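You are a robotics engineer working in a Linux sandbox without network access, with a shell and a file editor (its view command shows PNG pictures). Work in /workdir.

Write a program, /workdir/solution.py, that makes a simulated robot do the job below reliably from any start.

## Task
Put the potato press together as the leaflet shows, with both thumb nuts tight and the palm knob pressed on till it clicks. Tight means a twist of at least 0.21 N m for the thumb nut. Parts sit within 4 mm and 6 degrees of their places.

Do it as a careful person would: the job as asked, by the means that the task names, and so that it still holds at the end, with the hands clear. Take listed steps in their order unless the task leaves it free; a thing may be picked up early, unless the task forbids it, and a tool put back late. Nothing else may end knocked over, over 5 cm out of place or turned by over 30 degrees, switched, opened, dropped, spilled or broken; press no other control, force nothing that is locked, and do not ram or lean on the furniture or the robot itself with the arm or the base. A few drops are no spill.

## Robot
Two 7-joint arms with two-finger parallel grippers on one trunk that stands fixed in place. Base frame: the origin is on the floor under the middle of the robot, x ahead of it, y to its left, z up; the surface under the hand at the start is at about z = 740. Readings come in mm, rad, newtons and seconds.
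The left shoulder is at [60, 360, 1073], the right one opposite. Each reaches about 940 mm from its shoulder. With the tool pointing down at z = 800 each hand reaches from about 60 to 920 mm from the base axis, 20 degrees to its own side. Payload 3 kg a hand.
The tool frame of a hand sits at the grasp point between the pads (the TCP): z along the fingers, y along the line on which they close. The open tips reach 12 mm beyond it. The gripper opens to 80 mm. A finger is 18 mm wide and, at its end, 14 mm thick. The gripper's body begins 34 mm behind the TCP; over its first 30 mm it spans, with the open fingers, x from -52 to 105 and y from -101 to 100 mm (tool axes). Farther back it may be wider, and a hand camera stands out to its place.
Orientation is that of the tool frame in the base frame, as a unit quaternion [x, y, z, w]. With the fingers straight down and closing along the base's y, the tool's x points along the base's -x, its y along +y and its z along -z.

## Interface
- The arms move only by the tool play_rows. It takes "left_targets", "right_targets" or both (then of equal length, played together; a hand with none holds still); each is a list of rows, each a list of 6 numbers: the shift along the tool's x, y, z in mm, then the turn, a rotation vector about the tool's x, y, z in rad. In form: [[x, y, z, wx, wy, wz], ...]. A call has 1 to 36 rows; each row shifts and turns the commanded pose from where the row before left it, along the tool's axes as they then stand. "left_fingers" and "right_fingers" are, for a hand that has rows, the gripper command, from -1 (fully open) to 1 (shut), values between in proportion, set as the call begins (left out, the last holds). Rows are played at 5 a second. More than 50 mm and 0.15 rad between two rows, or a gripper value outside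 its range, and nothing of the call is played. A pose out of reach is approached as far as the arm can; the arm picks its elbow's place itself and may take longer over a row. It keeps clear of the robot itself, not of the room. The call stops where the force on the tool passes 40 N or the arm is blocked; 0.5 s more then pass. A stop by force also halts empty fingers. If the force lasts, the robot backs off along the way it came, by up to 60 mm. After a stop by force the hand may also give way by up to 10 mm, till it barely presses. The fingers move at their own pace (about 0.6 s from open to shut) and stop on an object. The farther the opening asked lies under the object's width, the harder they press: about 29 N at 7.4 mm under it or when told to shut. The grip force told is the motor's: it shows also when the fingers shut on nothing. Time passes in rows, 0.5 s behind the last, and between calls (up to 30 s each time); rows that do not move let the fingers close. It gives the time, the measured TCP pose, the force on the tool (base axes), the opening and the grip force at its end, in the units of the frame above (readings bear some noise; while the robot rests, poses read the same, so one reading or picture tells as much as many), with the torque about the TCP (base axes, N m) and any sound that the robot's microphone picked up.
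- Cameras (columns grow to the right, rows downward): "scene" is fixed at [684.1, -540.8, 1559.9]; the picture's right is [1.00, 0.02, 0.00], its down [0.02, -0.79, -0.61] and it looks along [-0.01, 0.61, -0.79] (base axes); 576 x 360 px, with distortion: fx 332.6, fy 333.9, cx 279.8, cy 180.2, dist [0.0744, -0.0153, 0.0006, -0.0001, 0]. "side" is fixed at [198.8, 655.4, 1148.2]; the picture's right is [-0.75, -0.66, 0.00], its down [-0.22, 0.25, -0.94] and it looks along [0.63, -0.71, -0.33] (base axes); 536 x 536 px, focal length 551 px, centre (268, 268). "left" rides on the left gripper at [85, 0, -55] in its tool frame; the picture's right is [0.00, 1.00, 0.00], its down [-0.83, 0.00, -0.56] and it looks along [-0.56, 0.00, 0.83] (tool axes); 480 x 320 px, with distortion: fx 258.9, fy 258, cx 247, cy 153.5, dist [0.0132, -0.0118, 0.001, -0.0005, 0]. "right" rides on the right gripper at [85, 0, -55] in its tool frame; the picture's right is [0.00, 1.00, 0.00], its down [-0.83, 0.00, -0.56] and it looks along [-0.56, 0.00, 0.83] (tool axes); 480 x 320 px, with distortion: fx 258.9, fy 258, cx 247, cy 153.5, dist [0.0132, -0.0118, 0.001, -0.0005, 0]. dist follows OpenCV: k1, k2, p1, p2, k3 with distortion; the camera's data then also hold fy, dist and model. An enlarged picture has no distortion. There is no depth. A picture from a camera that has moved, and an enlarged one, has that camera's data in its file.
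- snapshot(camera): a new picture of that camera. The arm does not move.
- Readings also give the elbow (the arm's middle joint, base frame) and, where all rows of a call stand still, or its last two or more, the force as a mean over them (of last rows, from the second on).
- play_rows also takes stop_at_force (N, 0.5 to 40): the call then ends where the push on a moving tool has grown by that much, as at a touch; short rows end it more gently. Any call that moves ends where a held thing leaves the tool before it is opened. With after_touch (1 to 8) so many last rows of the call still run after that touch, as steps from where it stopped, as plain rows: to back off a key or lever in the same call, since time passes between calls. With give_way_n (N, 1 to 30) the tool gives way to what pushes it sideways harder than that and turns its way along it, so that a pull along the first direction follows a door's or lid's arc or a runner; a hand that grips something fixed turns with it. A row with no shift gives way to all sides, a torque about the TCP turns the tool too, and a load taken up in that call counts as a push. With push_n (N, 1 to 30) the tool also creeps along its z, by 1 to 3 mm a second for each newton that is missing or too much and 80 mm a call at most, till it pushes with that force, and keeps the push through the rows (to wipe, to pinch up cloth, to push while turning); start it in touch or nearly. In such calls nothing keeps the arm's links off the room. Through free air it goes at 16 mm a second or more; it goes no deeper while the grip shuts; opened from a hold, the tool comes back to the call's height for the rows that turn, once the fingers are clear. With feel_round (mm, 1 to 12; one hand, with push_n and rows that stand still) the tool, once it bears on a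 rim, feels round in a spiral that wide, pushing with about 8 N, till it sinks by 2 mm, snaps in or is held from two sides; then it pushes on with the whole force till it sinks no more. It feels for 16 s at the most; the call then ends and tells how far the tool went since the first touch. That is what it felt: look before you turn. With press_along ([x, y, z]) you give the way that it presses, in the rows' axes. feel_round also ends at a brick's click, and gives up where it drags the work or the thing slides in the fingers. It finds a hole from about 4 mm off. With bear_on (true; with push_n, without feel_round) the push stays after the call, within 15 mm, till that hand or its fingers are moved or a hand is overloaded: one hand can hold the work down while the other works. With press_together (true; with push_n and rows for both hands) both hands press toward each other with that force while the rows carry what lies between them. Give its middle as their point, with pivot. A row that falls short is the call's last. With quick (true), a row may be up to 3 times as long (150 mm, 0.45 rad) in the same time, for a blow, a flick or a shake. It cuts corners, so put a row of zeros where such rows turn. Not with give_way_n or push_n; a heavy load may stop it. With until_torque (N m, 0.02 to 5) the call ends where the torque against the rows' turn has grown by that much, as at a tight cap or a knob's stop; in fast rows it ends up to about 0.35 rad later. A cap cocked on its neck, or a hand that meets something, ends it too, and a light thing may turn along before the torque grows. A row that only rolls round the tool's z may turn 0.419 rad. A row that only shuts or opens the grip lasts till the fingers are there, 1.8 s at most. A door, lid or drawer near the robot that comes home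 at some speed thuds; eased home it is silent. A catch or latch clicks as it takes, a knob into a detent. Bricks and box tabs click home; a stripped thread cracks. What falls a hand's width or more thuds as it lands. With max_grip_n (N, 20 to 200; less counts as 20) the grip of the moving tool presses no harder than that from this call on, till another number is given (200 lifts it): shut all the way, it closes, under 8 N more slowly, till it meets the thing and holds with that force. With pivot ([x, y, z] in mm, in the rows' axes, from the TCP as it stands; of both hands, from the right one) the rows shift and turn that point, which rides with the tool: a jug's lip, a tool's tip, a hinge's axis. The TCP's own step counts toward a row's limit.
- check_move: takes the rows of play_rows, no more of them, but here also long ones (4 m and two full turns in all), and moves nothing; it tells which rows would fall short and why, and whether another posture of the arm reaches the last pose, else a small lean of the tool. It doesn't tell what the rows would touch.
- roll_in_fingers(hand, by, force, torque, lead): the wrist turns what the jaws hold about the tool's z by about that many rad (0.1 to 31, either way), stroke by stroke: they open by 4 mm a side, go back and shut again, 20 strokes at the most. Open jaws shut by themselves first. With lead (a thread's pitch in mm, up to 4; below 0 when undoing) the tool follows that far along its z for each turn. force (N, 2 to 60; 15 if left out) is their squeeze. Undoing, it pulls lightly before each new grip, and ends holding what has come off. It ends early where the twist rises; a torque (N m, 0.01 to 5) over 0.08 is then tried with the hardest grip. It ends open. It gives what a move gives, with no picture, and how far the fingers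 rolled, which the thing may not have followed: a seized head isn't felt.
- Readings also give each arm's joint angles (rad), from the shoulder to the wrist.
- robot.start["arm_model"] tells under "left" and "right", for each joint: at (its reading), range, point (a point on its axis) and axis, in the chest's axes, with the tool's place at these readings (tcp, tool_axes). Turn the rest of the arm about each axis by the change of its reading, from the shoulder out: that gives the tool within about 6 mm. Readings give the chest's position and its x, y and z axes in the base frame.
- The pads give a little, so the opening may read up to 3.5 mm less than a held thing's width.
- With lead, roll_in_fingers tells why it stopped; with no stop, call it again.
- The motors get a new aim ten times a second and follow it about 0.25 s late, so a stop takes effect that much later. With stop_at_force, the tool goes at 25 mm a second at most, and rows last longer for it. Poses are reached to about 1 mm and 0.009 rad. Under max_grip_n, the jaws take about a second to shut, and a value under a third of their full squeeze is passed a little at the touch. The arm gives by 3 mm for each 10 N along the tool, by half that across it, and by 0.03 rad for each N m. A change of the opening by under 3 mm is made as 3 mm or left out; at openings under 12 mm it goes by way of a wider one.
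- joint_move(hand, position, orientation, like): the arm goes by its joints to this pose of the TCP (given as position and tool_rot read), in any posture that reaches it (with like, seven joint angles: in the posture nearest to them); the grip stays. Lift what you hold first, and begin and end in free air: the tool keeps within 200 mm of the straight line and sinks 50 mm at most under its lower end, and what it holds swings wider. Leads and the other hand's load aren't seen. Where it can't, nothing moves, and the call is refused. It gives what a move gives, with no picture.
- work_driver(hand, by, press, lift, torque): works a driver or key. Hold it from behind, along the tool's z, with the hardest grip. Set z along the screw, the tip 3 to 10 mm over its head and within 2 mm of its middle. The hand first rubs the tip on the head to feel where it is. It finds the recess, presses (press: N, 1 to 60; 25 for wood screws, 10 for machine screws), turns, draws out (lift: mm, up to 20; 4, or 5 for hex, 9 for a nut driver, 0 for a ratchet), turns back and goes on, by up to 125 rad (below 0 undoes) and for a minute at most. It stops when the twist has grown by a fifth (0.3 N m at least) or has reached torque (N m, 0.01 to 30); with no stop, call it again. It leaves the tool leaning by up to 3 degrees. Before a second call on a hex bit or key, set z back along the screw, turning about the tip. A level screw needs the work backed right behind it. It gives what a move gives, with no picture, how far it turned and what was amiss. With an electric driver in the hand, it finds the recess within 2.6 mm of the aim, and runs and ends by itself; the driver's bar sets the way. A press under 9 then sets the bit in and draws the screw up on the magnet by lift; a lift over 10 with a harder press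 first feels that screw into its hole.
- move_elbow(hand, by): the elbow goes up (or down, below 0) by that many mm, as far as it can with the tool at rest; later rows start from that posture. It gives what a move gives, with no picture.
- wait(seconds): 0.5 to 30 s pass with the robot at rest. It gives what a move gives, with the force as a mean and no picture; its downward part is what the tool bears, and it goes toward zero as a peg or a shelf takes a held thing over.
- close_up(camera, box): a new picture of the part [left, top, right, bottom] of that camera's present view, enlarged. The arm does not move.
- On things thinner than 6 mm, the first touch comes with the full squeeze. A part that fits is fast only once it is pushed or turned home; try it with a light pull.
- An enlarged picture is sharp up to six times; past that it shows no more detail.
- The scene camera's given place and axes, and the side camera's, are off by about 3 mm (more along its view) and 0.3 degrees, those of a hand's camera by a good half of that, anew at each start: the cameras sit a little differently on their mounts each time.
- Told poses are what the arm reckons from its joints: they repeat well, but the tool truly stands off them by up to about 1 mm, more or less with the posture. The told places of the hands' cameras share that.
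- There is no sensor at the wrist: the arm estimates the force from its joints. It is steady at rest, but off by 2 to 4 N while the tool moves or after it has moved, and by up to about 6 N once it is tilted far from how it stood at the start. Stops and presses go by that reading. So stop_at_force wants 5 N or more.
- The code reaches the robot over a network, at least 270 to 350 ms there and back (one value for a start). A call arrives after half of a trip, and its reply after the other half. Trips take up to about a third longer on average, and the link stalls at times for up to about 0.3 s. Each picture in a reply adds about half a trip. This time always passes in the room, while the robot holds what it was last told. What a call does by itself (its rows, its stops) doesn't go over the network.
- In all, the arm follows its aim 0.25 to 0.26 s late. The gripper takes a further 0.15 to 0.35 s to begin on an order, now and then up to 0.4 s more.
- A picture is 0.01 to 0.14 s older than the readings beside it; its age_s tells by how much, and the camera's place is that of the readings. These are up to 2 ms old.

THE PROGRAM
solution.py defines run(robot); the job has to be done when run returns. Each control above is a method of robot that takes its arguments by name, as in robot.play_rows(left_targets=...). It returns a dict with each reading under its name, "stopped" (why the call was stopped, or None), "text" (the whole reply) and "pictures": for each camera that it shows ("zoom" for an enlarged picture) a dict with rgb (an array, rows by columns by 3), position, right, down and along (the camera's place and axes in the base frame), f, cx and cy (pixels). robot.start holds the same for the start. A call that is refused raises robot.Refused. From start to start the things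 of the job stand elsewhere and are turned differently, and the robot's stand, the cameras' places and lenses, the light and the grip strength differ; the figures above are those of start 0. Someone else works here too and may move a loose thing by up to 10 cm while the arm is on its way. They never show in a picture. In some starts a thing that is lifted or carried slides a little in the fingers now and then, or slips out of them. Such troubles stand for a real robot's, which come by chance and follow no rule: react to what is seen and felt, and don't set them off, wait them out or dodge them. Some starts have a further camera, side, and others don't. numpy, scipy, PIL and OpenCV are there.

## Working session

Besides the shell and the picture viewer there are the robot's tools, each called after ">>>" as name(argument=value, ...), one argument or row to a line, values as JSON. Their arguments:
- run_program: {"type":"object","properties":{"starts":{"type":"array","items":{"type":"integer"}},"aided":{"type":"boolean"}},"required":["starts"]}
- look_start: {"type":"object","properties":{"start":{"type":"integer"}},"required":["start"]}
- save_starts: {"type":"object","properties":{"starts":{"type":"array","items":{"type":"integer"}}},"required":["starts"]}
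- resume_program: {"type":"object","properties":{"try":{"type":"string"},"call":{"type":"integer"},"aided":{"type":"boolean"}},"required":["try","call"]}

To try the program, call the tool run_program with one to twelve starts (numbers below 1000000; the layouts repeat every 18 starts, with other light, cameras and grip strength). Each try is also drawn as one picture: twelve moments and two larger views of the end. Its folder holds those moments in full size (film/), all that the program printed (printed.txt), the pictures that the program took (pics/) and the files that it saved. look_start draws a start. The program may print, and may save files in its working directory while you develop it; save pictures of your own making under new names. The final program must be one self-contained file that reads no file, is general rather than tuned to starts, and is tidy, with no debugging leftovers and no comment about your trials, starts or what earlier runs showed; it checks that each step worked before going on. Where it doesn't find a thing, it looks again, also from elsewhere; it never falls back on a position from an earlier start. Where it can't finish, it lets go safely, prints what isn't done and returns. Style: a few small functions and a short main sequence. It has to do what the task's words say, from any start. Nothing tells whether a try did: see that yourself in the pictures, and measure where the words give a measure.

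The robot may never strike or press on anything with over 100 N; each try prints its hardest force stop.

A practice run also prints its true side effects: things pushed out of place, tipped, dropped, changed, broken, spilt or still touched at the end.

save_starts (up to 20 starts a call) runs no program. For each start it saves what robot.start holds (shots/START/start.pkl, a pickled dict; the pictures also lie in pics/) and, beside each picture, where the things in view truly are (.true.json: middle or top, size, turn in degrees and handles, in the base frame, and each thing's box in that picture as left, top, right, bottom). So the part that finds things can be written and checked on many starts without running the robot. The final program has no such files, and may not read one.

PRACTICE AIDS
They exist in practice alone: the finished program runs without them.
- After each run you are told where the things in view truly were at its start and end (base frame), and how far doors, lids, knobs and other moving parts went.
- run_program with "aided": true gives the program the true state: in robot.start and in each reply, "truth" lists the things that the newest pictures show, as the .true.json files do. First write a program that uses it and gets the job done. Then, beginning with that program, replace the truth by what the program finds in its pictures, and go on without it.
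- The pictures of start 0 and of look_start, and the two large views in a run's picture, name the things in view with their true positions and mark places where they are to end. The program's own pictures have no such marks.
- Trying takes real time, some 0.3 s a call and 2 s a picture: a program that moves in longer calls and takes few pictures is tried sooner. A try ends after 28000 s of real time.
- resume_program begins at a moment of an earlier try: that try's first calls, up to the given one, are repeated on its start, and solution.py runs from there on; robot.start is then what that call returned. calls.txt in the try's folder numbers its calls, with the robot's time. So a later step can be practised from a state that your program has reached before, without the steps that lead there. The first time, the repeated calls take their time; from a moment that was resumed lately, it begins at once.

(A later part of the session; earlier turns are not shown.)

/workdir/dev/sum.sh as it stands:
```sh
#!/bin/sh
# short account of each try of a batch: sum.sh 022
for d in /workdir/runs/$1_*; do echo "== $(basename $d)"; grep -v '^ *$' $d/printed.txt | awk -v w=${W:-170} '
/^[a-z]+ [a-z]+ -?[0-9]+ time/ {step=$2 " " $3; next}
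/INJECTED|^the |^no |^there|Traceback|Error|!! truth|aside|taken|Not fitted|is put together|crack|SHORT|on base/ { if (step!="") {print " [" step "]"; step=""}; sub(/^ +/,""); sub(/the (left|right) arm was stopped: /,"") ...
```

>>> run_program(
  starts=[51,52,53,54,55,56,57,58,59,60,61,62],
  aided=true,
)

```text
start 51: the program ran to its end; ended at 1118 s after 317 calls; force stops 0; side effects: press sleeve0 on the floor; picture: runs/022_start51/film.png
truly, at the start (base frame, mm): press base middle [746.0, -5.0, 825.0], turned -91.0 degrees; mash cup middle [756.0, 157.0, 759.0], turned -89.0 degrees; spacer sleeve middle [612.0, 108.0, 761.0], turned -6.0 degrees; spacer sleeve middle [543.0, 132.0, 761.0], turned 103.0 degrees; hopper cradle middle [637.0, -20.0, 746.0], turned -90.0 degrees; ricing disc middle [666.0, 280.0, 761.0], turned -85.0 degrees; hopper tube middle [776.0, 338.0, 770.0], turned 139.0 degrees; press plunger middle [578.0, 214.0, 797.0], turned 133.0 degrees; bridge bar middle [549.0, -70.0, 746.0], turned -104.0 degrees; buffer ring middle [548.0, -237.0, 744.0], turned 76.0 degrees; thumb nut middle [716.0, -346.0, 747.0], turned -44.0 degrees; thumb nut middle [781.0, -279.0, 747.0], turned 69.0 degrees; palm knob middle [773.0, -205.0, 752.0], turned 112.0 degrees; disc rest middle [666.0, 280.0, 750.0], turned -85.0 degrees; rack rod middle [695.0, 413.0, 762.0], turned 0.0 degrees; rack rod middle [695.0, 446.0, 762.0], turned 0.0 degrees
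truly, at the end (base frame, mm): press base middle [746.0, -5.0, 825.0], turned -91.0 degrees; mash cup middle [756.0, 157.0, 759.0], turned -89.0 degrees; spacer sleeve middle [329.0, 167.0, 11.0], turned 78.0 degrees; spacer sleeve middle [745.0, -75.0, 777.0], turned 82.0 degrees; hopper cradle middle [637.0, -20.0, 746.0], turned -90.0 degrees; ricing disc middle [666.0, 280.0, 761.0], turned -85.0 degrees; hopper tube middle [776.0, 338.0, 770.0], turned 139.0 degrees; press plunger middle [578.0, 214.0, 797.0], turned 133.0 degrees; bridge bar middle [549.0, -70.0, 746.0], turned -104.0 degrees; buffer ring middle [548.0, -237.0, 744.0], turned 76.0 degrees; thumb nut middle [716.0, -346.0, 747.0], turned -44.0 degrees; thumb nut middle [781.0, -279.0, 747.0], turned 69.0 degrees; palm knob middle [773.0, -205.0, 752.0], turned 112.0 degrees; rack rod middle [695.0, 413.0, 762.0], turned 0.0 degrees; rack rod middle [695.0, 446.0, 762.0], turned 0.0 degrees; rack rod middle [695.0, 479.0, 762.0], turned 0.0 degrees

start 52: the program ran to its end; ended at 1774 s after 627 calls; force stops 0; side effects: none; picture: runs/022_start52/film.png
truly, at the start (base frame, mm): press base middle [750.0, 0.0, 825.0], turned -88.0 degrees; mash cup middle [543.0, 268.0, 759.0], turned 161.0 degrees; spacer sleeve middle [589.0, 179.0, 761.0], turned -8.0 degrees; spacer sleeve middle [726.0, 148.0, 761.0], turned 90.0 degrees; hopper cradle middle [619.0, -17.0, 746.0], turned -92.0 degrees; ricing disc middle [690.0, 235.0, 761.0], turned -94.0 degrees; hopper tube middle [789.0, 330.0, 770.0], turned -137.0 degrees; press plunger middle [646.0, 137.0, 797.0], turned -95.0 degrees; bridge bar middle [543.0, 40.0, 746.0], turned -94.0 degrees; buffer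 ring middle [719.0, -233.0, 744.0], turned -75.0 degrees; thumb nut middle [629.0, -173.0, 747.0], turned 160.0 degrees; thumb nut middle [711.0, -341.0, 747.0], turned 80.0 degrees; palm knob middle [827.0, -303.0, 752.0], turned -98.0 degrees; disc rest middle [690.0, 235.0, 750.0], turned -94.0 degrees; rack rod middle [695.0, 413.0, 762.0], turned 0.0 degrees; rack rod middle [695.0, 446.0, 762.0], turned 0.0 degrees
truly, at the end (base frame, mm): press base middle [751.0, 0.0, 825.0], turned -88.0 degrees; mash cup middle [751.0, 1.0, 769.0], turned 132.0 degrees; spacer sleeve middle [753.0, -70.0, 777.0], turned 29.0 degrees; spacer sleeve middle [748.0, 70.0, 777.0], turned -85.0 degrees; hopper cradle middle [751.0, 1.0, 804.0], turned -88.0 degrees; ricing disc middle [750.0, 1.0, 802.0], turned -88.0 degrees; hopper tube middle [750.0, 1.0, 833.0], turned -165.0 degrees; press plunger middle [750.0, 1.0, 861.0], turned -103.0 degrees; bridge bar middle [750.0, 0.0, 892.0], turned -88.0 degrees; buffer ring middle [751.0, 1.0, 902.0], turned -58.0 degrees; thumb nut middle [753.0, -69.0, 905.0], turned 144.0 degrees; thumb nut middle [748.0, 70.0, 905.0], turned -121.0 degrees; palm knob middle [750.0, 1.0, 920.0], turned -70.0 degrees; rack rod middle [695.0, 413.0, 762.0], turned 0.0 degrees; rack rod middle [695.0, 446.0, 762.0], turned 0.0 degrees; rack rod middle [695.0, 479.0, 762.0], turned 0.0 degrees

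start 53: the program ran to its end; ended at 1227 s after 491 calls; force stops 0; side effects: none; picture: runs/022_start53/film.png
truly, at the start (base frame, mm): press base middle [756.0, -10.0, 825.0], turned -91.0 degrees; mash cup middle [643.0, 184.0, 759.0], turned -95.0 degrees; spacer sleeve middle [657.0, 369.0, 761.0], turned -68.0 degrees; spacer sleeve middle [706.0, 355.0, 761.0], turned 137.0 degrees; hopper cradle middle [640.0, 23.0, 746.0], turned -92.0 degrees; ricing disc middle [677.0, 279.0, 761.0], turned -74.0 degrees; hopper tube middle [586.0, 299.0, 770.0], turned -106.0 degrees; press plunger middle [761.0, 282.0, 797.0], turned -1.0 degrees; bridge bar middle [549.0, 105.0, 746.0], turned -103.0 degrees; buffer ring middle [621.0, -270.0, 744.0], turned 62.0 degrees; thumb nut middle [704.0, -280.0, 747.0], turned 110.0 degrees; thumb nut middle [775.0, -165.0, 747.0], turned -151.0 degrees; palm knob middle [607.0, -109.0, 752.0], turned 15.0 degrees; disc rest middle [677.0, 279.0, 750.0], turned -74.0 degrees; rack rod middle [695.0, 463.0, 762.0], turned 0.0 degrees; rack rod middle [695.0, 496.0, 762.0], turned 0.0 degrees
truly, at the end (base frame, mm): press base middle [756.0, -10.0, 825.0], turned -91.0 degrees; mash cup middle [755.0, -10.0, 769.0], turned -121.0 degrees; spacer sleeve middle [757.0, 60.0, 777.0], turned -114.0 degrees; spacer sleeve middle [755.0, -80.0, 777.0], turned 165.0 degrees; hopper cradle middle [755.0, -10.0, 804.0], turned -91.0 degrees; ricing disc middle [755.0, -9.0, 802.0], turned -84.0 degrees; hopper tube middle [755.0, -9.0, 834.0], turned -147.0 degrees; press plunger middle [755.0, -9.0, 861.0], turned -21.0 degrees; bridge bar middle [647.0, 13.0, 746.0], turned -89.0 degrees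; buffer ring middle [621.0, -270.0, 744.0], turned 62.0 degrees; thumb nut middle [704.0, -280.0, 747.0], turned 110.0 degrees; thumb nut middle [775.0, -165.0, 747.0], turned -151.0 degrees; palm knob middle [607.0, -109.0, 752.0], turned 15.0 degrees; rack rod middle [695.0, 463.0, 762.0], turned 0.0 degrees; rack rod middle [695.0, 496.0, 762.0], turned 0.0 degrees; rack rod middle [695.0, 529.0, 762.0], turned 0.0 degrees

start 54: the program ran to its end; ended at 728 s after 238 calls; force stops 0; side effects: none; picture: runs/022_start54/film.png
truly, at the start (base frame, mm): press base middle [756.0, -17.0, 825.0], turned -93.0 degrees; mash cup middle [918.0, 254.0, 759.0], turned 116.0 degrees; spacer sleeve middle [826.0, 310.0, 761.0], turned -58.0 degrees; spacer sleeve middle [778.0, 251.0, 761.0], turned -17.0 degrees; hopper cradle middle [640.0, -5.0, 746.0], turned -92.0 degrees; ricing disc middle [679.0, 180.0, 761.0], turned -100.0 degrees; hopper tube middle [734.0, 335.0, 770.0], turned 166.0 degrees; press plunger middle [558.0, 280.0, 797.0], turned -28.0 degrees; bridge bar middle [539.0, 81.0, 746.0], turned -70.0 degrees; buffer ring middle [764.0, -192.0, 744.0], turned 172.0 degrees; thumb nut middle [555.0, -126.0, 747.0], turned 96.0 degrees; thumb nut middle [589.0, -263.0, 747.0], turned 53.0 degrees; palm knob middle [683.0, -296.0, 752.0], turned -140.0 degrees; disc rest middle [679.0, 180.0, 750.0], turned -100.0 degrees; rack rod middle [695.0, 413.0, 762.0], turned 0.0 degrees; rack rod middle [695.0, 446.0, 762.0], turned 0.0 degrees
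truly, at the end (base frame, mm): press base middle [756.0, -17.0, 825.0], turned -93.0 degrees; mash cup middle [887.0, 212.0, 761.0], turned 93.0 degrees; spacer sleeve middle [760.0, 52.0, 777.0], turned -76.0 degrees; spacer sleeve middle [752.0, -87.0, 777.0], turned -116.0 degrees; hopper cradle middle [640.0, -5.0, 746.0], turned -92.0 degrees; ricing disc middle [679.0, 180.0, 761.0], turned -100.0 degrees; hopper tube middle [734.0, 335.0, 770.0], turned 166.0 degrees; press plunger middle [558.0, 280.0, 797.0], turned -28.0 degrees; bridge bar middle [539.0, 81.0, 746.0], turned -70.0 degrees; buffer ring middle [764.0, -192.0, 744.0], turned 172.0 degrees; thumb nut middle [555.0, -126.0, 747.0], turned 96.0 degrees; thumb nut middle [589.0, -263.0, 747.0], turned 53.0 degrees; palm knob middle [683.0, -296.0, 752.0], turned -140.0 degrees; rack rod middle [695.0, 413.0, 762.0], turned 0.0 degrees; rack rod middle [695.0, 446.0, 762.0], turned 0.0 degrees; rack rod middle [695.0, 479.0, 762.0], turned 0.0 degrees

start 55: the program ran to its end; ended at 1971 s after 678 calls; force stops 0; side effects: none; picture: runs/022_start55/film.png
truly, at the start (base frame, mm): press base middle [755.0, -21.0, 825.0], turned -91.0 degrees; mash cup middle [569.0, 308.0, 759.0], turned -147.0 degrees; spacer sleeve middle [745.0, 125.0, 761.0], turned 110.0 degrees; spacer sleeve middle [648.0, 314.0, 761.0], turned 87.0 degrees; hopper cradle middle [612.0, -2.0, 746.0], turned -88.0 degrees; ricing disc middle [625.0, 163.0, 761.0], turned -126.0 degrees; hopper tube middle [769.0, 227.0, 770.0], turned 149.0 degrees; press plunger middle [525.0, -69.0, 797.0], turned 82.0 degrees; bridge bar middle [566.0, -239.0, 746.0], turned -142.0 degrees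; buffer ring middle [837.0, -299.0, 744.0], turned 155.0 degrees; thumb nut middle [705.0, -162.0, 747.0], turned 43.0 degrees; thumb nut middle [691.0, -251.0, 747.0], turned -152.0 degrees; palm knob middle [778.0, -240.0, 752.0], turned 86.0 degrees; disc rest middle [625.0, 163.0, 750.0], turned -126.0 degrees; rack rod middle [695.0, 413.0, 762.0], turned 0.0 degrees; rack rod middle [695.0, 446.0, 762.0], turned 0.0 degrees
truly, at the end (base frame, mm): press base middle [755.0, -21.0, 825.0], turned -91.0 degrees; mash cup middle [755.0, -21.0, 769.0], turned 161.0 degrees; spacer sleeve middle [757.0, 49.0, 777.0], turned 128.0 degrees; spacer sleeve middle [753.0, -90.0, 777.0], turned 70.0 degrees; hopper cradle middle [756.0, -22.0, 804.0], turned -91.0 degrees; ricing disc middle [756.0, -22.0, 802.0], turned -143.0 degrees; hopper tube middle [756.0, -22.0, 834.0], turned 111.0 degrees; press plunger middle [756.0, -22.0, 861.0], turned 137.0 degrees; bridge bar middle [566.0, -239.0, 746.0], turned -142.0 degrees; buffer ring middle [837.0, -299.0, 744.0], turned 155.0 degrees; thumb nut middle [705.0, -162.0, 747.0], turned 43.0 degrees; thumb nut middle [691.0, -251.0, 747.0], turned -152.0 degrees; palm knob middle [778.0, -240.0, 752.0], turned 86.0 degrees; rack rod middle [695.0, 413.0, 762.0], turned 0.0 degrees; rack rod middle [695.0, 446.0, 762.0], turned 0.0 degrees; rack rod middle [695.0, 479.0, 762.0], turned 0.0 degrees

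start 56: the program ran to its end; ended at 1395 s after 557 calls; force stops 1, the hardest at 40 N; side effects: none; picture: runs/022_start56/film.png
truly, at the start (base frame, mm): press base middle [764.0, -66.0, 825.0], turned -93.0 degrees; mash cup middle [704.0, 145.0, 759.0], turned -137.0 degrees; spacer sleeve middle [555.0, 169.0, 761.0], turned 85.0 degrees; spacer sleeve middle [590.0, 337.0, 761.0], turned -8.0 degrees; hopper cradle middle [643.0, -5.0, 746.0], turned -84.0 degrees; ricing disc middle [636.0, 274.0, 761.0], turned -89.0 degrees; hopper tube middle [775.0, 275.0, 770.0], turned -105.0 degrees; press plunger middle [865.0, 259.0, 797.0], turned -65.0 degrees; bridge bar middle [555.0, -97.0, 746.0], turned -92.0 degrees; buffer ring middle [633.0, -225.0, 744.0], turned 39.0 degrees; thumb nut middle [620.0, -318.0, 747.0], turned -5.0 degrees; thumb nut middle [702.0, -214.0, 747.0], turned -65.0 degrees; palm knob middle [733.0, -304.0, 752.0], turned 96.0 degrees; disc rest middle [636.0, 274.0, 750.0], turned -89.0 degrees; rack rod middle [695.0, 413.0, 762.0], turned 0.0 degrees; rack rod middle [695.0, 446.0, 762.0], turned 0.0 degrees
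truly, at the end (base frame, mm): press base middle [764.0, -66.0, 825.0], turned -93.0 degrees; mash cup middle [764.0, -67.0, 769.0], turned -130.0 degrees; spacer sleeve middle [760.0, -136.0, 777.0], turned 56.0 degrees; spacer sleeve middle [767.0, 4.0, 777.0], turned -51.0 degrees; hopper cradle middle [764.0, -66.0, 804.0], turned 87.0 degrees; ricing disc middle [764.0, -66.0, 802.0], turned -132.0 degrees; hopper tube middle [763.0, -65.0, 834.0], turned -151.0 degrees; press plunger middle [763.0, -65.0, 861.0], turned -95.0 degrees; bridge bar middle [639.0, -81.0, 746.0], turned -83.0 degrees; buffer ring middle [633.0, -225.0, 744.0], turned 39.0 degrees; thumb nut middle [620.0, -318.0, 747.0], turned -5.0 degrees; thumb nut middle [702.0, -214.0, 747.0], turned -65.0 degrees; palm knob middle [733.0, -304.0, 752.0], turned 96.0 degrees; rack rod middle [695.0, 413.0, 762.0], turned 0.0 degrees; rack rod middle [695.0, 446.0, 762.0], turned 0.0 degrees; disc rest middle [636.0, 274.0, 750.0], turned -89.0 degrees

start 57: the program ran to its end; ended at 581 s after 214 calls; force stops 0; side effects: none; picture: runs/022_start57/film.png
truly, at the start (base frame, mm): press base middle [765.0, -20.0, 825.0], turned -90.0 degrees; mash cup middle [748.0, 131.0, 759.0], turned 1.0 degrees; spacer sleeve middle [930.0, 253.0, 761.0], turned -4.0 degrees; spacer sleeve middle [573.0, 345.0, 761.0], turned 4.0 degrees; hopper cradle middle [636.0, -7.0, 746.0], turned -78.0 degrees; ricing disc middle [699.0, 263.0, 761.0], turned -84.0 degrees; hopper tube middle [587.0, 204.0, 770.0], turned -58.0 degrees; press plunger middle [770.0, -191.0, 797.0], turned -78.0 degrees; bridge bar middle [542.0, -2.0, 746.0], turned 93.0 degrees; buffer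 ring middle [699.0, -298.0, 744.0], turned -159.0 degrees; thumb nut middle [697.0, -166.0, 747.0], turned 99.0 degrees; thumb nut middle [788.0, -318.0, 747.0], turned 40.0 degrees; palm knob middle [546.0, -243.0, 752.0], turned 153.0 degrees; disc rest middle [699.0, 263.0, 750.0], turned -84.0 degrees; rack rod middle [695.0, 413.0, 762.0], turned 0.0 degrees; rack rod middle [695.0, 446.0, 762.0], turned 0.0 degrees
truly, at the end (base frame, mm): press base middle [765.0, -20.0, 825.0], turned -90.0 degrees; mash cup middle [748.0, 131.0, 759.0], turned 1.0 degrees; spacer sleeve middle [905.0, 226.0, 751.0], turned -73.0 degrees; spacer sleeve middle [765.0, -90.0, 777.0], turned -16.0 degrees; hopper cradle middle [636.0, -7.0, 746.0], turned -78.0 degrees; ricing disc middle [699.0, 263.0, 761.0], turned -84.0 degrees; hopper tube middle [587.0, 204.0, 770.0], turned -58.0 degrees; press plunger middle [770.0, -191.0, 797.0], turned -78.0 degrees; bridge bar middle [542.0, -2.0, 746.0], turned 93.0 degrees; buffer ring middle [699.0, -298.0, 744.0], turned -159.0 degrees; thumb nut middle [697.0, -166.0, 747.0], turned 99.0 degrees; thumb nut middle [788.0, -318.0, 747.0], turned 40.0 degrees; palm knob middle [546.0, -243.0, 752.0], turned 153.0 degrees; rack rod middle [695.0, 413.0, 762.0], turned 0.0 degrees; rack rod middle [695.0, 446.0, 762.0], turned 0.0 degrees; rack rod middle [695.0, 479.0, 762.0], turned 0.0 degrees

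start 58: the program ran to its end; ended at 1666 s after 614 calls; force stops 0; side effects: none; picture: runs/022_start58/film.png
truly, at the start (base frame, mm): press base middle [696.0, 67.0, 825.0], turned 176.0 degrees; mash cup middle [595.0, 428.0, 759.0], turned 165.0 degrees; spacer sleeve middle [620.0, 163.0, 761.0], turned -26.0 degrees; spacer sleeve middle [716.0, 165.0, 761.0], turned -118.0 degrees; hopper cradle middle [664.0, -103.0, 746.0], turned 0.0 degrees; ricing disc middle [559.0, 330.0, 761.0], turned -113.0 degrees; hopper tube middle [707.0, 270.0, 770.0], turned 172.0 degrees; press plunger middle [524.0, 214.0, 797.0], turned -17.0 degrees; bridge bar middle [536.0, 60.0, 746.0], turned -96.0 degrees; buffer ring middle [720.0, -182.0, 744.0], turned 5.0 degrees; thumb nut middle [794.0, -209.0, 747.0], turned 29.0 degrees; thumb nut middle [659.0, -255.0, 747.0], turned 40.0 degrees; palm knob middle [552.0, -202.0, 752.0], turned 70.0 degrees; disc rest middle [559.0, 330.0, 750.0], turned -113.0 degrees; rack rod middle [695.0, 513.0, 762.0], turned 0.0 degrees; rack rod middle [695.0, 546.0, 762.0], turned 0.0 degrees
truly, at the end (base frame, mm): press base middle [695.0, 68.0, 825.0], turned 176.0 degrees; mash cup middle [695.0, 69.0, 769.0], turned 122.0 degrees; spacer sleeve middle [765.0, 63.0, 777.0], turned -162.0 degrees; spacer sleeve middle [626.0, 73.0, 777.0], turned -88.0 degrees; hopper cradle middle [695.0, 68.0, 804.0], turned -4.0 degrees; ricing disc middle [694.0, 69.0, 802.0], turned -76.0 degrees; hopper tube middle [695.0, 69.0, 833.0], turned 159.0 degrees; press plunger middle [694.0, 68.0, 861.0], turned -26.0 degrees; bridge bar middle [695.0, 68.0, 892.0], turned 176.0 degrees; buffer ring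 middle [695.0, 68.0, 902.0], turned 27.0 degrees; thumb nut middle [626.0, 73.0, 905.0], turned -94.0 degrees; thumb nut middle [765.0, 64.0, 905.0], turned 68.0 degrees; palm knob middle [694.0, 68.0, 920.0], turned 95.0 degrees; disc rest middle [559.0, 330.0, 750.0], turned -113.0 degrees; rack rod middle [695.0, 513.0, 762.0], turned 0.0 degrees; rack rod middle [695.0, 546.0, 762.0], turned 0.0 degrees

start 59: the program ran to its end; ended at 573 s after 235 calls; force stops 0; side effects: none; picture: runs/022_start59/film.png
truly, at the start (base frame, mm): press base middle [769.0, -42.0, 825.0], turned -90.0 degrees; mash cup middle [596.0, 198.0, 759.0], turned -158.0 degrees; spacer sleeve middle [802.0, 277.0, 761.0], turned 6.0 degrees; spacer sleeve middle [932.0, 257.0, 761.0], turned 95.0 degrees; hopper cradle middle [570.0, 78.0, 746.0], turned -178.0 degrees; ricing disc middle [680.0, 250.0, 761.0], turned -90.0 degrees; hopper tube middle [555.0, 330.0, 770.0], turned 93.0 degrees; press plunger middle [757.0, 200.0, 797.0], turned -166.0 degrees; bridge bar middle [570.0, -112.0, 746.0], turned -53.0 degrees; buffer ring middle [735.0, -182.0, 744.0], turned -94.0 degrees; thumb nut middle [707.0, -339.0, 747.0], turned 156.0 degrees; thumb nut middle [618.0, -356.0, 747.0], turned -82.0 degrees; palm knob middle [708.0, -248.0, 752.0], turned -168.0 degrees; disc rest middle [680.0, 250.0, 750.0], turned -90.0 degrees; rack rod middle [695.0, 413.0, 762.0], turned 0.0 degrees; rack rod middle [695.0, 446.0, 762.0], turned 0.0 degrees
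truly, at the end (base frame, mm): press base middle [769.0, -42.0, 825.0], turned -91.0 degrees; mash cup middle [596.0, 198.0, 759.0], turned -158.0 degrees; spacer sleeve middle [768.0, -112.0, 777.0], turned 24.0 degrees; spacer sleeve middle [872.0, 217.0, 751.0], turned 105.0 degrees; hopper cradle middle [570.0, 78.0, 746.0], turned -178.0 degrees; ricing disc middle [680.0, 250.0, 761.0], turned -90.0 degrees; hopper tube middle [555.0, 330.0, 770.0], turned 93.0 degrees; press plunger middle [757.0, 200.0, 797.0], turned -166.0 degrees; bridge bar middle [570.0, -112.0, 746.0], turned -53.0 degrees; buffer ring middle [735.0, -182.0, 744.0], turned -94.0 degrees; thumb nut middle [707.0, -339.0, 747.0], turned 156.0 degrees; thumb nut middle [618.0, -356.0, 747.0], turned -82.0 degrees; palm knob middle [708.0, -248.0, 752.0], turned -168.0 degrees; rack rod middle [695.0, 413.0, 762.0], turned 0.0 degrees; rack rod middle [695.0, 446.0, 762.0], turned 0.0 degrees; rack rod middle [695.0, 479.0, 762.0], turned 0.0 degrees

start 60: the program ran to its end; ended at 2037 s after 667 calls; force stops 0; side effects: none; picture: runs/022_start60/film.png
truly, at the start (base frame, mm): press base middle [764.0, -7.0, 825.0], turned -87.0 degrees; mash cup middle [801.0, 302.0, 759.0], turned -77.0 degrees; spacer sleeve middle [598.0, 257.0, 761.0], turned -115.0 degrees; spacer sleeve middle [648.0, 283.0, 761.0], turned 49.0 degrees; hopper cradle middle [638.0, 5.0, 746.0], turned -88.0 degrees; ricing disc middle [711.0, 258.0, 761.0], turned -87.0 degrees; hopper tube middle [760.0, 154.0, 770.0], turned -131.0 degrees; press plunger middle [631.0, 154.0, 797.0], turned -102.0 degrees; bridge bar middle [539.0, 23.0, 746.0], turned 71.0 degrees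; buffer ring middle [648.0, -341.0, 744.0], turned -81.0 degrees; thumb nut middle [812.0, -330.0, 747.0], turned -7.0 degrees; thumb nut middle [600.0, -228.0, 747.0], turned 131.0 degrees; palm knob middle [708.0, -303.0, 752.0], turned 35.0 degrees; disc rest middle [711.0, 258.0, 750.0], turned -87.0 degrees; rack rod middle [695.0, 413.0, 762.0], turned 0.0 degrees; rack rod middle [695.0, 446.0, 762.0], turned 0.0 degrees
truly, at the end (base frame, mm): press base middle [764.0, -7.0, 825.0], turned -87.0 degrees; mash cup middle [765.0, -7.0, 769.0], turned -124.0 degrees; spacer sleeve middle [768.0, -78.0, 777.0], turned -150.0 degrees; spacer sleeve middle [760.0, 63.0, 777.0], turned -89.0 degrees; hopper cradle middle [764.0, -7.0, 804.0], turned -87.0 degrees; ricing disc middle [764.0, -7.0, 802.0], turned -104.0 degrees; hopper tube middle [764.0, -7.0, 833.0], turned -128.0 degrees; press plunger middle [707.0, 15.0, 764.0], turned -148.0 degrees; bridge bar middle [539.0, 23.0, 746.0], turned 71.0 degrees; buffer ring middle [648.0, -341.0, 744.0], turned -81.0 degrees; thumb nut middle [812.0, -330.0, 747.0], turned -7.0 degrees; thumb nut middle [600.0, -228.0, 747.0], turned 131.0 degrees; palm knob middle [708.0, -303.0, 752.0], turned 35.0 degrees; rack rod middle [695.0, 413.0, 762.0], turned 0.0 degrees; rack rod middle [695.0, 446.0, 762.0], turned 0.0 degrees; rack rod middle [695.0, 479.0, 762.0], turned 0.0 degrees

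start 61: the program ran to its end; ended at 1261 s after 538 calls; force stops 0; side effects: none; picture: runs/022_start61/film.png
truly, at the start (base frame, mm): press base middle [757.0, 72.0, 825.0], turned -86.0 degrees; mash cup middle [730.0, 267.0, 759.0], turned -76.0 degrees; spacer sleeve middle [592.0, -54.0, 761.0], turned 8.0 degrees; spacer sleeve middle [545.0, 304.0, 761.0], turned 13.0 degrees; hopper cradle middle [637.0, 80.0, 746.0], turned -90.0 degrees; ricing disc middle [689.0, 398.0, 761.0], turned -92.0 degrees; hopper tube middle [847.0, 361.0, 770.0], turned 13.0 degrees; press plunger middle [597.0, 393.0, 797.0], turned 32.0 degrees; bridge bar middle [551.0, 88.0, 746.0], turned -99.0 degrees; buffer ring middle [772.0, -246.0, 744.0], turned -101.0 degrees; thumb nut middle [695.0, -193.0, 747.0], turned 117.0 degrees; thumb nut middle [693.0, -104.0, 747.0], turned -9.0 degrees; palm knob middle [547.0, -229.0, 752.0], turned -31.0 degrees; disc rest middle [689.0, 398.0, 750.0], turned -92.0 degrees; rack rod middle [695.0, 513.0, 762.0], turned 0.0 degrees; rack rod middle [695.0, 546.0, 762.0], turned 0.0 degrees
truly, at the end (base frame, mm): press base middle [757.0, 72.0, 825.0], turned -86.0 degrees; mash cup middle [757.0, 73.0, 770.0], turned -112.0 degrees; spacer sleeve middle [762.0, 3.0, 777.0], turned 18.0 degrees; spacer sleeve middle [752.0, 143.0, 777.0], turned 53.0 degrees; hopper cradle middle [757.0, 73.0, 804.0], turned -86.0 degrees; ricing disc middle [757.0, 73.0, 802.0], turned -110.0 degrees; hopper tube middle [758.0, 73.0, 833.0], turned -28.0 degrees; press plunger middle [759.0, 73.0, 861.0], turned 4.0 degrees; bridge bar middle [651.0, 62.0, 746.0], turned -80.0 degrees; buffer ring middle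 [772.0, -246.0, 744.0], turned -101.0 degrees; thumb nut middle [695.0, -193.0, 747.0], turned 117.0 degrees; thumb nut middle [693.0, -104.0, 747.0], turned -9.0 degrees; palm knob middle [547.0, -229.0, 752.0], turned -31.0 degrees; disc rest middle [689.0, 398.0, 750.0], turned -92.0 degrees; rack rod middle [695.0, 513.0, 762.0], turned 0.0 degrees; rack rod middle [695.0, 546.0, 762.0], turned 0.0 degrees

start 62: the program ran to its end; ended at 1705 s after 597 calls; force stops 0; side effects: none; picture: runs/022_start62/film.png
truly, at the start (base frame, mm): press base middle [764.0, -27.0, 825.0], turned -92.0 degrees; mash cup middle [766.0, 339.0, 759.0], turned 117.0 degrees; spacer sleeve middle [734.0, 237.0, 761.0], turned 115.0 degrees; spacer sleeve middle [634.0, 201.0, 761.0], turned -72.0 degrees; hopper cradle middle [632.0, 36.0, 746.0], turned -98.0 degrees; ricing disc middle [575.0, 251.0, 761.0], turned -89.0 degrees; hopper tube middle [862.0, 306.0, 770.0], turned -168.0 degrees; press plunger middle [628.0, 337.0, 797.0], turned -87.0 degrees; bridge bar middle [533.0, -26.0, 746.0], turned 83.0 degrees; buffer ring middle [587.0, -101.0, 744.0], turned -91.0 degrees; thumb nut middle [660.0, -337.0, 747.0], turned -149.0 degrees; thumb nut middle [548.0, -309.0, 747.0], turned -109.0 degrees; palm knob middle [745.0, 143.0, 752.0], turned -91.0 degrees; disc rest middle [575.0, 251.0, 750.0], turned -89.0 degrees; rack rod middle [695.0, 413.0, 762.0], turned 0.0 degrees; rack rod middle [695.0, 446.0, 762.0], turned 0.0 degrees
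truly, at the end (base frame, mm): press base middle [764.0, -27.0, 825.0], turned -92.0 degrees; mash cup middle [764.0, -27.0, 769.0], turned 65.0 degrees; spacer sleeve middle [766.0, 43.0, 777.0], turned 101.0 degrees; spacer sleeve middle [761.0, -96.0, 777.0], turned 154.0 degrees; hopper cradle middle [763.0, -26.0, 804.0], turned -92.0 degrees; ricing disc middle [763.0, -26.0, 802.0], turned -57.0 degrees; hopper tube middle [762.0, -26.0, 833.0], turned 131.0 degrees; press plunger middle [762.0, -26.0, 861.0], turned -112.0 degrees; bridge bar middle [763.0, -27.0, 892.0], turned 88.0 degrees; buffer ring middle [763.0, -27.0, 902.0], turned -93.0 degrees; thumb nut middle [766.0, 43.0, 905.0], turned -137.0 degrees; thumb nut middle [761.0, -97.0, 905.0], turned -109.0 degrees; palm knob middle [763.0, -27.0, 921.0], turned -103.0 degrees; disc rest middle [575.0, 251.0, 750.0], turned -89.0 degrees; rack rod middle [695.0, 413.0, 762.0], turned 0.0 degrees; rack rod middle [695.0, 446.0, 762.0], turned 0.0 degrees
```

```bash
cd /workdir && W=130 dev/sum.sh 022 | awk '{k=$0; if (k==p1 || k==p2) next; print; p2=p1; p1=k}'
```

```text
== 022_start51
 [sleeve 70]
    INJECTED drop at row 7 [706.  79. 971.]
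    !! truth [('sleeve', [329.0, 167.0, 11.0], 90)]
    on base [ 68.6  -1.4 166.7] 0.03 #12 true [-5.0, -140.0] z -150 tilt 0
    the spacer sleeve is not to be seen
    !! truth [('sleeve', [329.0, 167.0, 11.0], 90)]
    on base [ 69.5   1.5 168.8] 0.0 #18 true [-2.0, -141.0] z -152 tilt 0
    the spacer sleeve is not to be seen
    !! truth [('sleeve', [329.0, 167.0, 11.0], 90)]
    on base [72.7 -3.3 20.2] 0.17 #27 true [-7.0, -144.0] z -4 tilt 0
    the spacer sleeve is not to be seen
    !! truth [('sleeve', [329.0, 167.0, 11.0], 90)]
    on base [72.4 -3.3 19. ] 0.18 #33 true [-7.0, -143.0] z -3 tilt 0
    the spacer sleeve is not to be seen
    !! truth [('sleeve', [329.0, 167.0, 11.0], 90)]
    on base [72.3 -3.2 20.1] 0.17 #38 true [-7.0, -143.0] z -4 tilt 0
    the spacer sleeve is not to be seen
    !! truth [('sleeve', [329.0, 167.0, 11.0], 90)]
    Not fitted: spacer sleeve, mash cup, hopper cradle, ricing disc, hopper tube, press plunger, bridge bar, thumb nut, thumb nut, buf
== 022_start52
 [sleeve 70]
    INJECTED drop at row 8 [734. 119. 962.]
    !! truth [('sleeve', [802.0, 268.0, 751.0], 90)]
    on base [72.4  0.3 26.7] 0.11 #11 true [5.0, -142.0] z -10 tilt 0
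    aside hopper tube
    taken 21.4 [-0.6, 1.9, 1.9] [-1.0, -0.4, -0.6] #24 true [0.0, 21.0] z -15 tilt 90
 [cradle 0]
    INJECTED drop at row 3 [619. -18. 818.]
    !! truth [('cradle', [614.0, -18.0, 746.0], 0)]
 [disc 0]
    INJECTED drop at row 2 [691. 233. 799.]
    !! truth [('disc', [686.0, 237.0, 761.0], 0)]
 [tube 0]
    INJECTED drop at row 7 [610. -92. 825.]
    !! truth [('tube', [637.0, -89.0, 770.0], 0)]
 [nut -70]
    INJECTED drop at row 9 [ 731. -206.  870.]
    !! truth [('nut', [804.0, -211.0, 747.0], 0)]
 [nut 70]
    stopped in row 8 (left hand): the held thing left the tool; the commanded pose is now the measured one
    !! truth [('nut', [516.0, -101.0, 747.0], 180)]
    taken 28.9 [0.4, -4.1, -0.1] [-4.3, -1.4, 1.5] #109 true [1.0, -7.0] z -19 tilt 90
 [knob 0]
    SHORT [ 7.493e+02 -2.000e-01  8.962e+02] [ -3.2  -0.1 -15.9] [ 0.003 -0.015  0.001]
    SHORT [7.504e+02 8.000e-01 9.650e+02] [ 2.9  0.6 16.5] [-0.003  0.012  0.   ]
    The potato press is put together.
== 022_start53
 [sleeve -70]
    INJECTED drop at row 5 [705. 334. 825.]
    !! truth [('sleeve', [735.0, 363.0, 751.0], 90)]
    taken 21.3 [2.9, -2.3, -1.7] [1.4, -0.4, 0.9] #11 true [-1.0, -22.0] z -15 tilt 90
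 [cradle 0]
    INJECTED drop at row 7 [639.  25. 890.]
    !! truth [('sleeve', [755.0, -80.0, 777.0], 180), ('cradle', [645.0, 16.0, 746.0], 0)]
 [disc 0]
    INJECTED drop at row 8 [701. 188. 850.]
    !! truth [('sleeve', [755.0, -80.0, 777.0], 180), ('disc', [714.0, 142.0, 741.0], 0)]
 [bar 0]
    INJECTED drop at row 8 [646.  41. 910.]
    !! truth [('sleeve', [755.0, -80.0, 777.0], 180), ('bar', [647.0, 13.0, 746.0], 180)]
    no hand can take the bridge bar
    Not fitted: bridge bar, thumb nut, thumb nut, buffer ring, palm knob.
== 022_start54
 [cup 0]
    INJECTED drop at row 7 [907. 240. 936.]
    !! truth [('cup', [887.0, 212.0, 761.0], 3)]
    no hand can take the mash cup
    Not fitted: mash cup, hopper cradle, ricing disc, hopper tube, press plunger, bridge bar, thumb nut, thumb nut, buffer ring, palm 
== 022_start55
 [disc 0]
    SHORT [755.9 -20.7 816.2] [-1.1 -0.2 -5.5] [-0.003  0.001  0.002]
    SHORT [755.9 -20.7 930.1] [1.9 0.2 5.7] [-0.002 -0.002 -0.   ]
    SHORT [756.1 -20.9 816.2] [-1.4  0.  -5.4] [-0.001 -0.003 -0.002]
    SHORT [756.1 -20.9 930.1] [0.5 0.4 5.3] [-0.001  0.007  0.002]
    SHORT [756.2 -20.4 815.9] [-1.  -0.2 -5.8] [-0.002 -0.001 -0.002]
    the ricing disc does not go on
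    !! truth [('disc', [756.0, -20.0, 813.0], 3)]
    SHORT [625.9 164.1 800. ] [0.9 1.6 6.4] [0.002 0.002 0.001]
 [tube 0]
    INJECTED drop at row 8 [762. 116. 985.]
    !! truth [('tube', [811.0, 108.0, 774.0], 100)]
    the hopper tube is not to be seen
    taken 59.4 [-0.3, -0.2, -0.3] [-0.4, 0.4, -1.8] #65 true [0.0, -29.0] z -42 tilt 91
 [plunger 0]
    INJECTED drop at row 2 [525. -70. 865.]
    !! truth [('tube', [755.0, -22.0, 833.0], 180), ('plunger', [579.0, 36.0, 756.0], 102)]
    taken 12.0 [-0.5, -0.7, -1.4] [-1.0, -2.3, -0.9] #82 true [0.0, 56.0] z -34 tilt 89
    the press plunger is not in its place
    !! truth [('tube', [756.0, -22.0, 834.0], 180), ('plunger', [757.0, -22.0, 861.0], 0)]
    on base [-0.  -2.2 64. ] 0.39 #93 true [-0.0, 0.0] z -1 tilt 0
    the press plunger is not to be seen
    !! truth [('tube', [756.0, -22.0, 834.0], 180), ('plunger', [757.0, -22.0, 861.0], 0)]
    on base [-0.1 -2.1 65.2] 0.4 #110 true [-0.0, 0.0] z -2 tilt 0
    the press plunger is not to be seen
    !! truth [('tube', [756.0, -22.0, 834.0], 180), ('plunger', [757.0, -22.0, 861.0], 0)]
    SHORT [701.3 -48.2 975. ] [-0.5 -1.2  3.9] [-0.     0.01   0.007]
    on base [ 0.  -2.2 65.2] 0.44 #119 true [-0.0, 0.0] z -2 tilt 0
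    the press plunger is not in its place
    !! truth [('tube', [756.0, -22.0, 834.0], 180), ('plunger', [757.0, -22.0, 861.0], 0)]
    on base [ 0.  -2.  65.4] 0.41 #126 true [-0.0, 0.0] z -3 tilt 0
    the press plunger is not in its place
    !! truth [('tube', [756.0, -22.0, 834.0], 180), ('plunger', [756.0, -22.0, 861.0], 0)]
    Not fitted: press plunger, bridge bar, thumb nut, thumb nut, buffer ring, palm knob.
== 022_start56
 [sleeve 70]
    INJECTED drop at row 3 [591. 334. 814.]
    !! truth [('sleeve', [629.0, 324.0, 751.0], 90)]
    taken 21.2 [-1.8, 0.8, 0.3] [3.2, -0.4, 1.3] #21 true [-0.0, -21.0] z -15 tilt 90
 [cradle 0]
    INJECTED drop at row 2 [644.  -6. 780.]
    !! truth [('sleeve', [767.0, 4.0, 777.0], 180), ('cradle', [643.0, -4.0, 746.0], 0)]
 [tube 0]
    INJECTED drop at row 5 [773. 250. 825.]
    !! truth [('sleeve', [767.0, 4.0, 777.0], 180), ('tube', [770.0, 226.0, 770.0], 0)]
 [plunger 0]
    INJECTED drop at row 10 [823. 123. 936.]
    !! truth [('sleeve', [767.0, 4.0, 777.0], 180), ('plunger', [782.0, 63.0, 798.0], 0)]
 [bar 0]
    INJECTED drop at row 5 [600. -89. 870.]
    !! truth [('sleeve', [767.0, 4.0, 777.0], 180), ('bar', [639.0, -81.0, 746.0], 0)]
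    no hand can take the bridge bar
    Not fitted: bridge bar, thumb nut, thumb nut, buffer ring, palm knob.
== 022_start57
 [sleeve 70]
    INJECTED drop at row 7 [900. 216. 914.]
    !! truth [('sleeve', [905.0, 226.0, 751.0], 90)]
    no hand can take the spacer sleeve
    Not fitted: spacer sleeve, mash cup, hopper cradle, ricing disc, hopper tube, press plunger, bridge bar, thumb nut, thumb nut, buf
== 022_start58
 [sleeve -70]
    INJECTED drop at row 2 [620. 164. 813.]
    !! truth [('sleeve', [655.0, 178.0, 751.0], 90)]
    taken 20.9 [-0.7, 0.0, 2.8] [0.9, -0.2, 1.3] #11 true [0.0, -21.0] z -15 tilt 90
 [cradle 0]
    INJECTED drop at row 3 [664. -96. 801.]
    !! truth [('cradle', [663.0, -86.0, 746.0], 0)]
 [disc 0]
    INJECTED drop at row 9 [620. 212. 840.]
    !! truth [('disc', [640.0, 176.0, 741.0], 0)]
 [nut 70]
    INJECTED drop at row 8 [ 744. -128.  800.]
    !! truth []
    taken 29.3 [-2.6, -4.1, 4.3] [-1.0, -0.8, 2.1] #92 true [1.0, 10.0] z -16 tilt 90
 [ring 0]
    the buffer ring is not in the hand
    !! truth [('ring', [720.0, -183.0, 745.0], 0)]
    !! truth [('ring', [720.0, -182.0, 745.0], 0)]
 [knob 0]
    The potato press is put together.
== 022_start59
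 [sleeve 70]
    INJECTED drop at row 5 [911. 244. 865.]
    !! truth [('sleeve', [872.0, 217.0, 751.0], 90), ('tube', [555.0, 330.0, 770.0], 0)]
    SHORT [870.1 221.4 784. ] [ 133.7   48.6 -135.1] [-1.309 -0.219  2.333]
    SHORT [870.1 221.4 784. ] [ 128.8   50.9 -132.5] [-1.304 -0.244  2.277]
    out of reach
    !! truth [('sleeve', [872.0, 217.0, 751.0], 90)]
    SHORT [ 816.1  226.1 1010. ] [-4.1  0.  30.7] [-0. -0.  0.]
    SHORT [870.2 221.4 784. ] [ 132.    47.9 -136.5] [-1.305 -0.233  2.32 ]
    SHORT [870.2 221.4 784. ] [ 129.    50.  -134.7] [-1.301 -0.252  2.268]
    out of reach
    !! truth [('sleeve', [872.0, 217.0, 751.0], 90)]
    SHORT [ 816.7  227.7 1010. ] [-3.4 -0.3 31.6] [-0.  0.  0.]
    SHORT [870.1 221.4 784. ] [ 132.7   48.  -136.1] [-1.308 -0.238  2.317]
    SHORT [870.1 221.4 784. ] [ 130.6   49.7 -134.8] [-1.306 -0.242  2.291]
    out of reach
    !! truth [('sleeve', [872.0, 217.0, 751.0], 90)]
    SHORT [ 817.1  226.7 1010. ] [-3.3  0.1 28.6] [-0.001 -0.004 -0.003]
    SHORT [870.3 221.3 784. ] [ 132.6   47.6 -135.9] [-1.312 -0.228  2.334]
    SHORT [870.3 221.3 784. ] [ 130.9   49.2 -134.6] [-1.308 -0.235  2.307]
    out of reach
    !! truth [('sleeve', [872.0, 217.0, 751.0], 90)]
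    SHORT [ 817.9  226.4 1010. ] [-2.6 -0.6 29.5] [0.003 0.001 0.   ]
    SHORT [870.3 221.4 784. ] [ 133.4   47.5 -135.2] [-1.312 -0.216  2.349]
    SHORT [870.3 221.4 784. ] [ 130.4   49.  -135.2] [-1.308 -0.226  2.325]
    out of reach
    !! truth [('sleeve', [872.0, 217.0, 751.0], 90)]
    SHORT [ 817.9  227.3 1010. ] [-1.4 -1.1 19.3] [-0.001 -0.002 -0.001]
    Not fitted: spacer sleeve, mash cup, hopper cradle, ricing disc, hopper tube, press plunger, bridge bar, thumb nut, thumb nut, buf
== 022_start60
 [sleeve 70]
    INJECTED drop at row 5 [661. 254. 843.]
    !! truth [('sleeve', [681.0, 110.0, 751.0], 90)]
    aside hopper tube
    taken 20.6 [0.6, -1.9, 1.8] [-1.7, 0.1, -1.4] #23 true [1.0, 20.0] z -15 tilt 90
 [tube 0]
    INJECTED drop at row 2 [ 561. -141.  825.]
    !! truth [('sleeve', [760.0, 63.0, 777.0], 180), ('tube', [568.0, -148.0, 770.0], 0)]
 [plunger 0]
    INJECTED drop at row 3 [633. 150. 865.]
    !! truth [('sleeve', [760.0, 63.0, 777.0], 180), ('plunger', [707.0, 15.0, 764.0], 92)]
    the press plunger is not to be seen
    Not fitted: press plunger, bridge bar, thumb nut, thumb nut, buffer ring, palm knob.
== 022_start61
 [sleeve 70]
    INJECTED drop at row 6 [587. 272. 842.]
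    !! truth [('sleeve', [559.0, 284.0, 751.0], 90)]
    taken 20.7 [-1.5, -1.3, 1.4] [1.1, -0.6, 1.8] #17 true [-0.0, -21.0] z -16 tilt 90
    !! truth [('sleeve', [580.0, -21.0, 1060.0], 90)]
 [cradle 0]
    the hopper cradle does not go on
    !! truth [('sleeve', [752.0, 142.0, 777.0], 180), ('cradle', [757.0, 72.0, 812.0], 8)]
 [plunger 0]
    INJECTED drop at row 6 [617. 354. 865.]
    !! truth [('sleeve', [752.0, 142.0, 777.0], 180), ('plunger', [642.0, 332.0, 798.0], 0)]
 [bar 0]
    INJECTED drop at row 8 [677.  75. 920.]
    !! truth [('sleeve', [752.0, 143.0, 777.0], 180), ('bar', [651.0, 62.0, 746.0], 0)]
    on base [  1.1   1.2 158.5] 0.07 #76 true [-105.0, -12.0] z -159 tilt 0
    no hand can take the bridge bar
    !! truth [('sleeve', [752.0, 143.0, 777.0], 180), ('bar', [651.0, 62.0, 746.0], 0)]
    Not fitted: bridge bar, thumb nut, thumb nut, buffer ring, palm knob.
== 022_start62
 [sleeve -70]
    INJECTED drop at row 6 [651. 159. 863.]
    !! truth [('sleeve', [751.0, 195.0, 751.0], 90)]
    taken 20.8 [0.6, -0.1, 2.7] [0.6, 0.0, 1.8] #11 true [0.0, -21.0] z -14 tilt 90
 [cradle 0]
    the hopper cradle is not where it was
    !! truth [('sleeve', [761.0, -96.0, 777.0], 180), ('cradle', [657.0, -8.0, 746.0], 0)]
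 [disc 0]
    INJECTED drop at row 10 [661. 124. 900.]
    !! truth [('sleeve', [761.0, -96.0, 777.0], 180), ('disc', [687.0, 86.0, 741.0], 0)]
 [tube 0]
    INJECTED drop at row 3 [862. 303. 828.]
    !! truth [('sleeve', [761.0, -96.0, 777.0], 180), ('tube', [870.0, 263.0, 770.0], 0)]
 [nut -70]
    INJECTED drop at row 6 [ 586. -272.  790.]
    !! truth [('sleeve', [761.0, -96.0, 777.0], 180), ('nut', [602.0, -254.0, 747.0], 0)]
 [nut 70]
    INJECTED drop at row 10 [ 611. -197.  789.]
    !! truth [('sleeve', [761.0, -97.0, 777.0], 180), ('nut', [566.0, -189.0, 747.0], 180)]
    taken 28.8 [3.6, 4.0, 2.3] [1.7, -2.0, 2.4] #99 true [-1.0, 8.0] z -21 tilt 90
 [knob 0]
    The potato press is put together.
```

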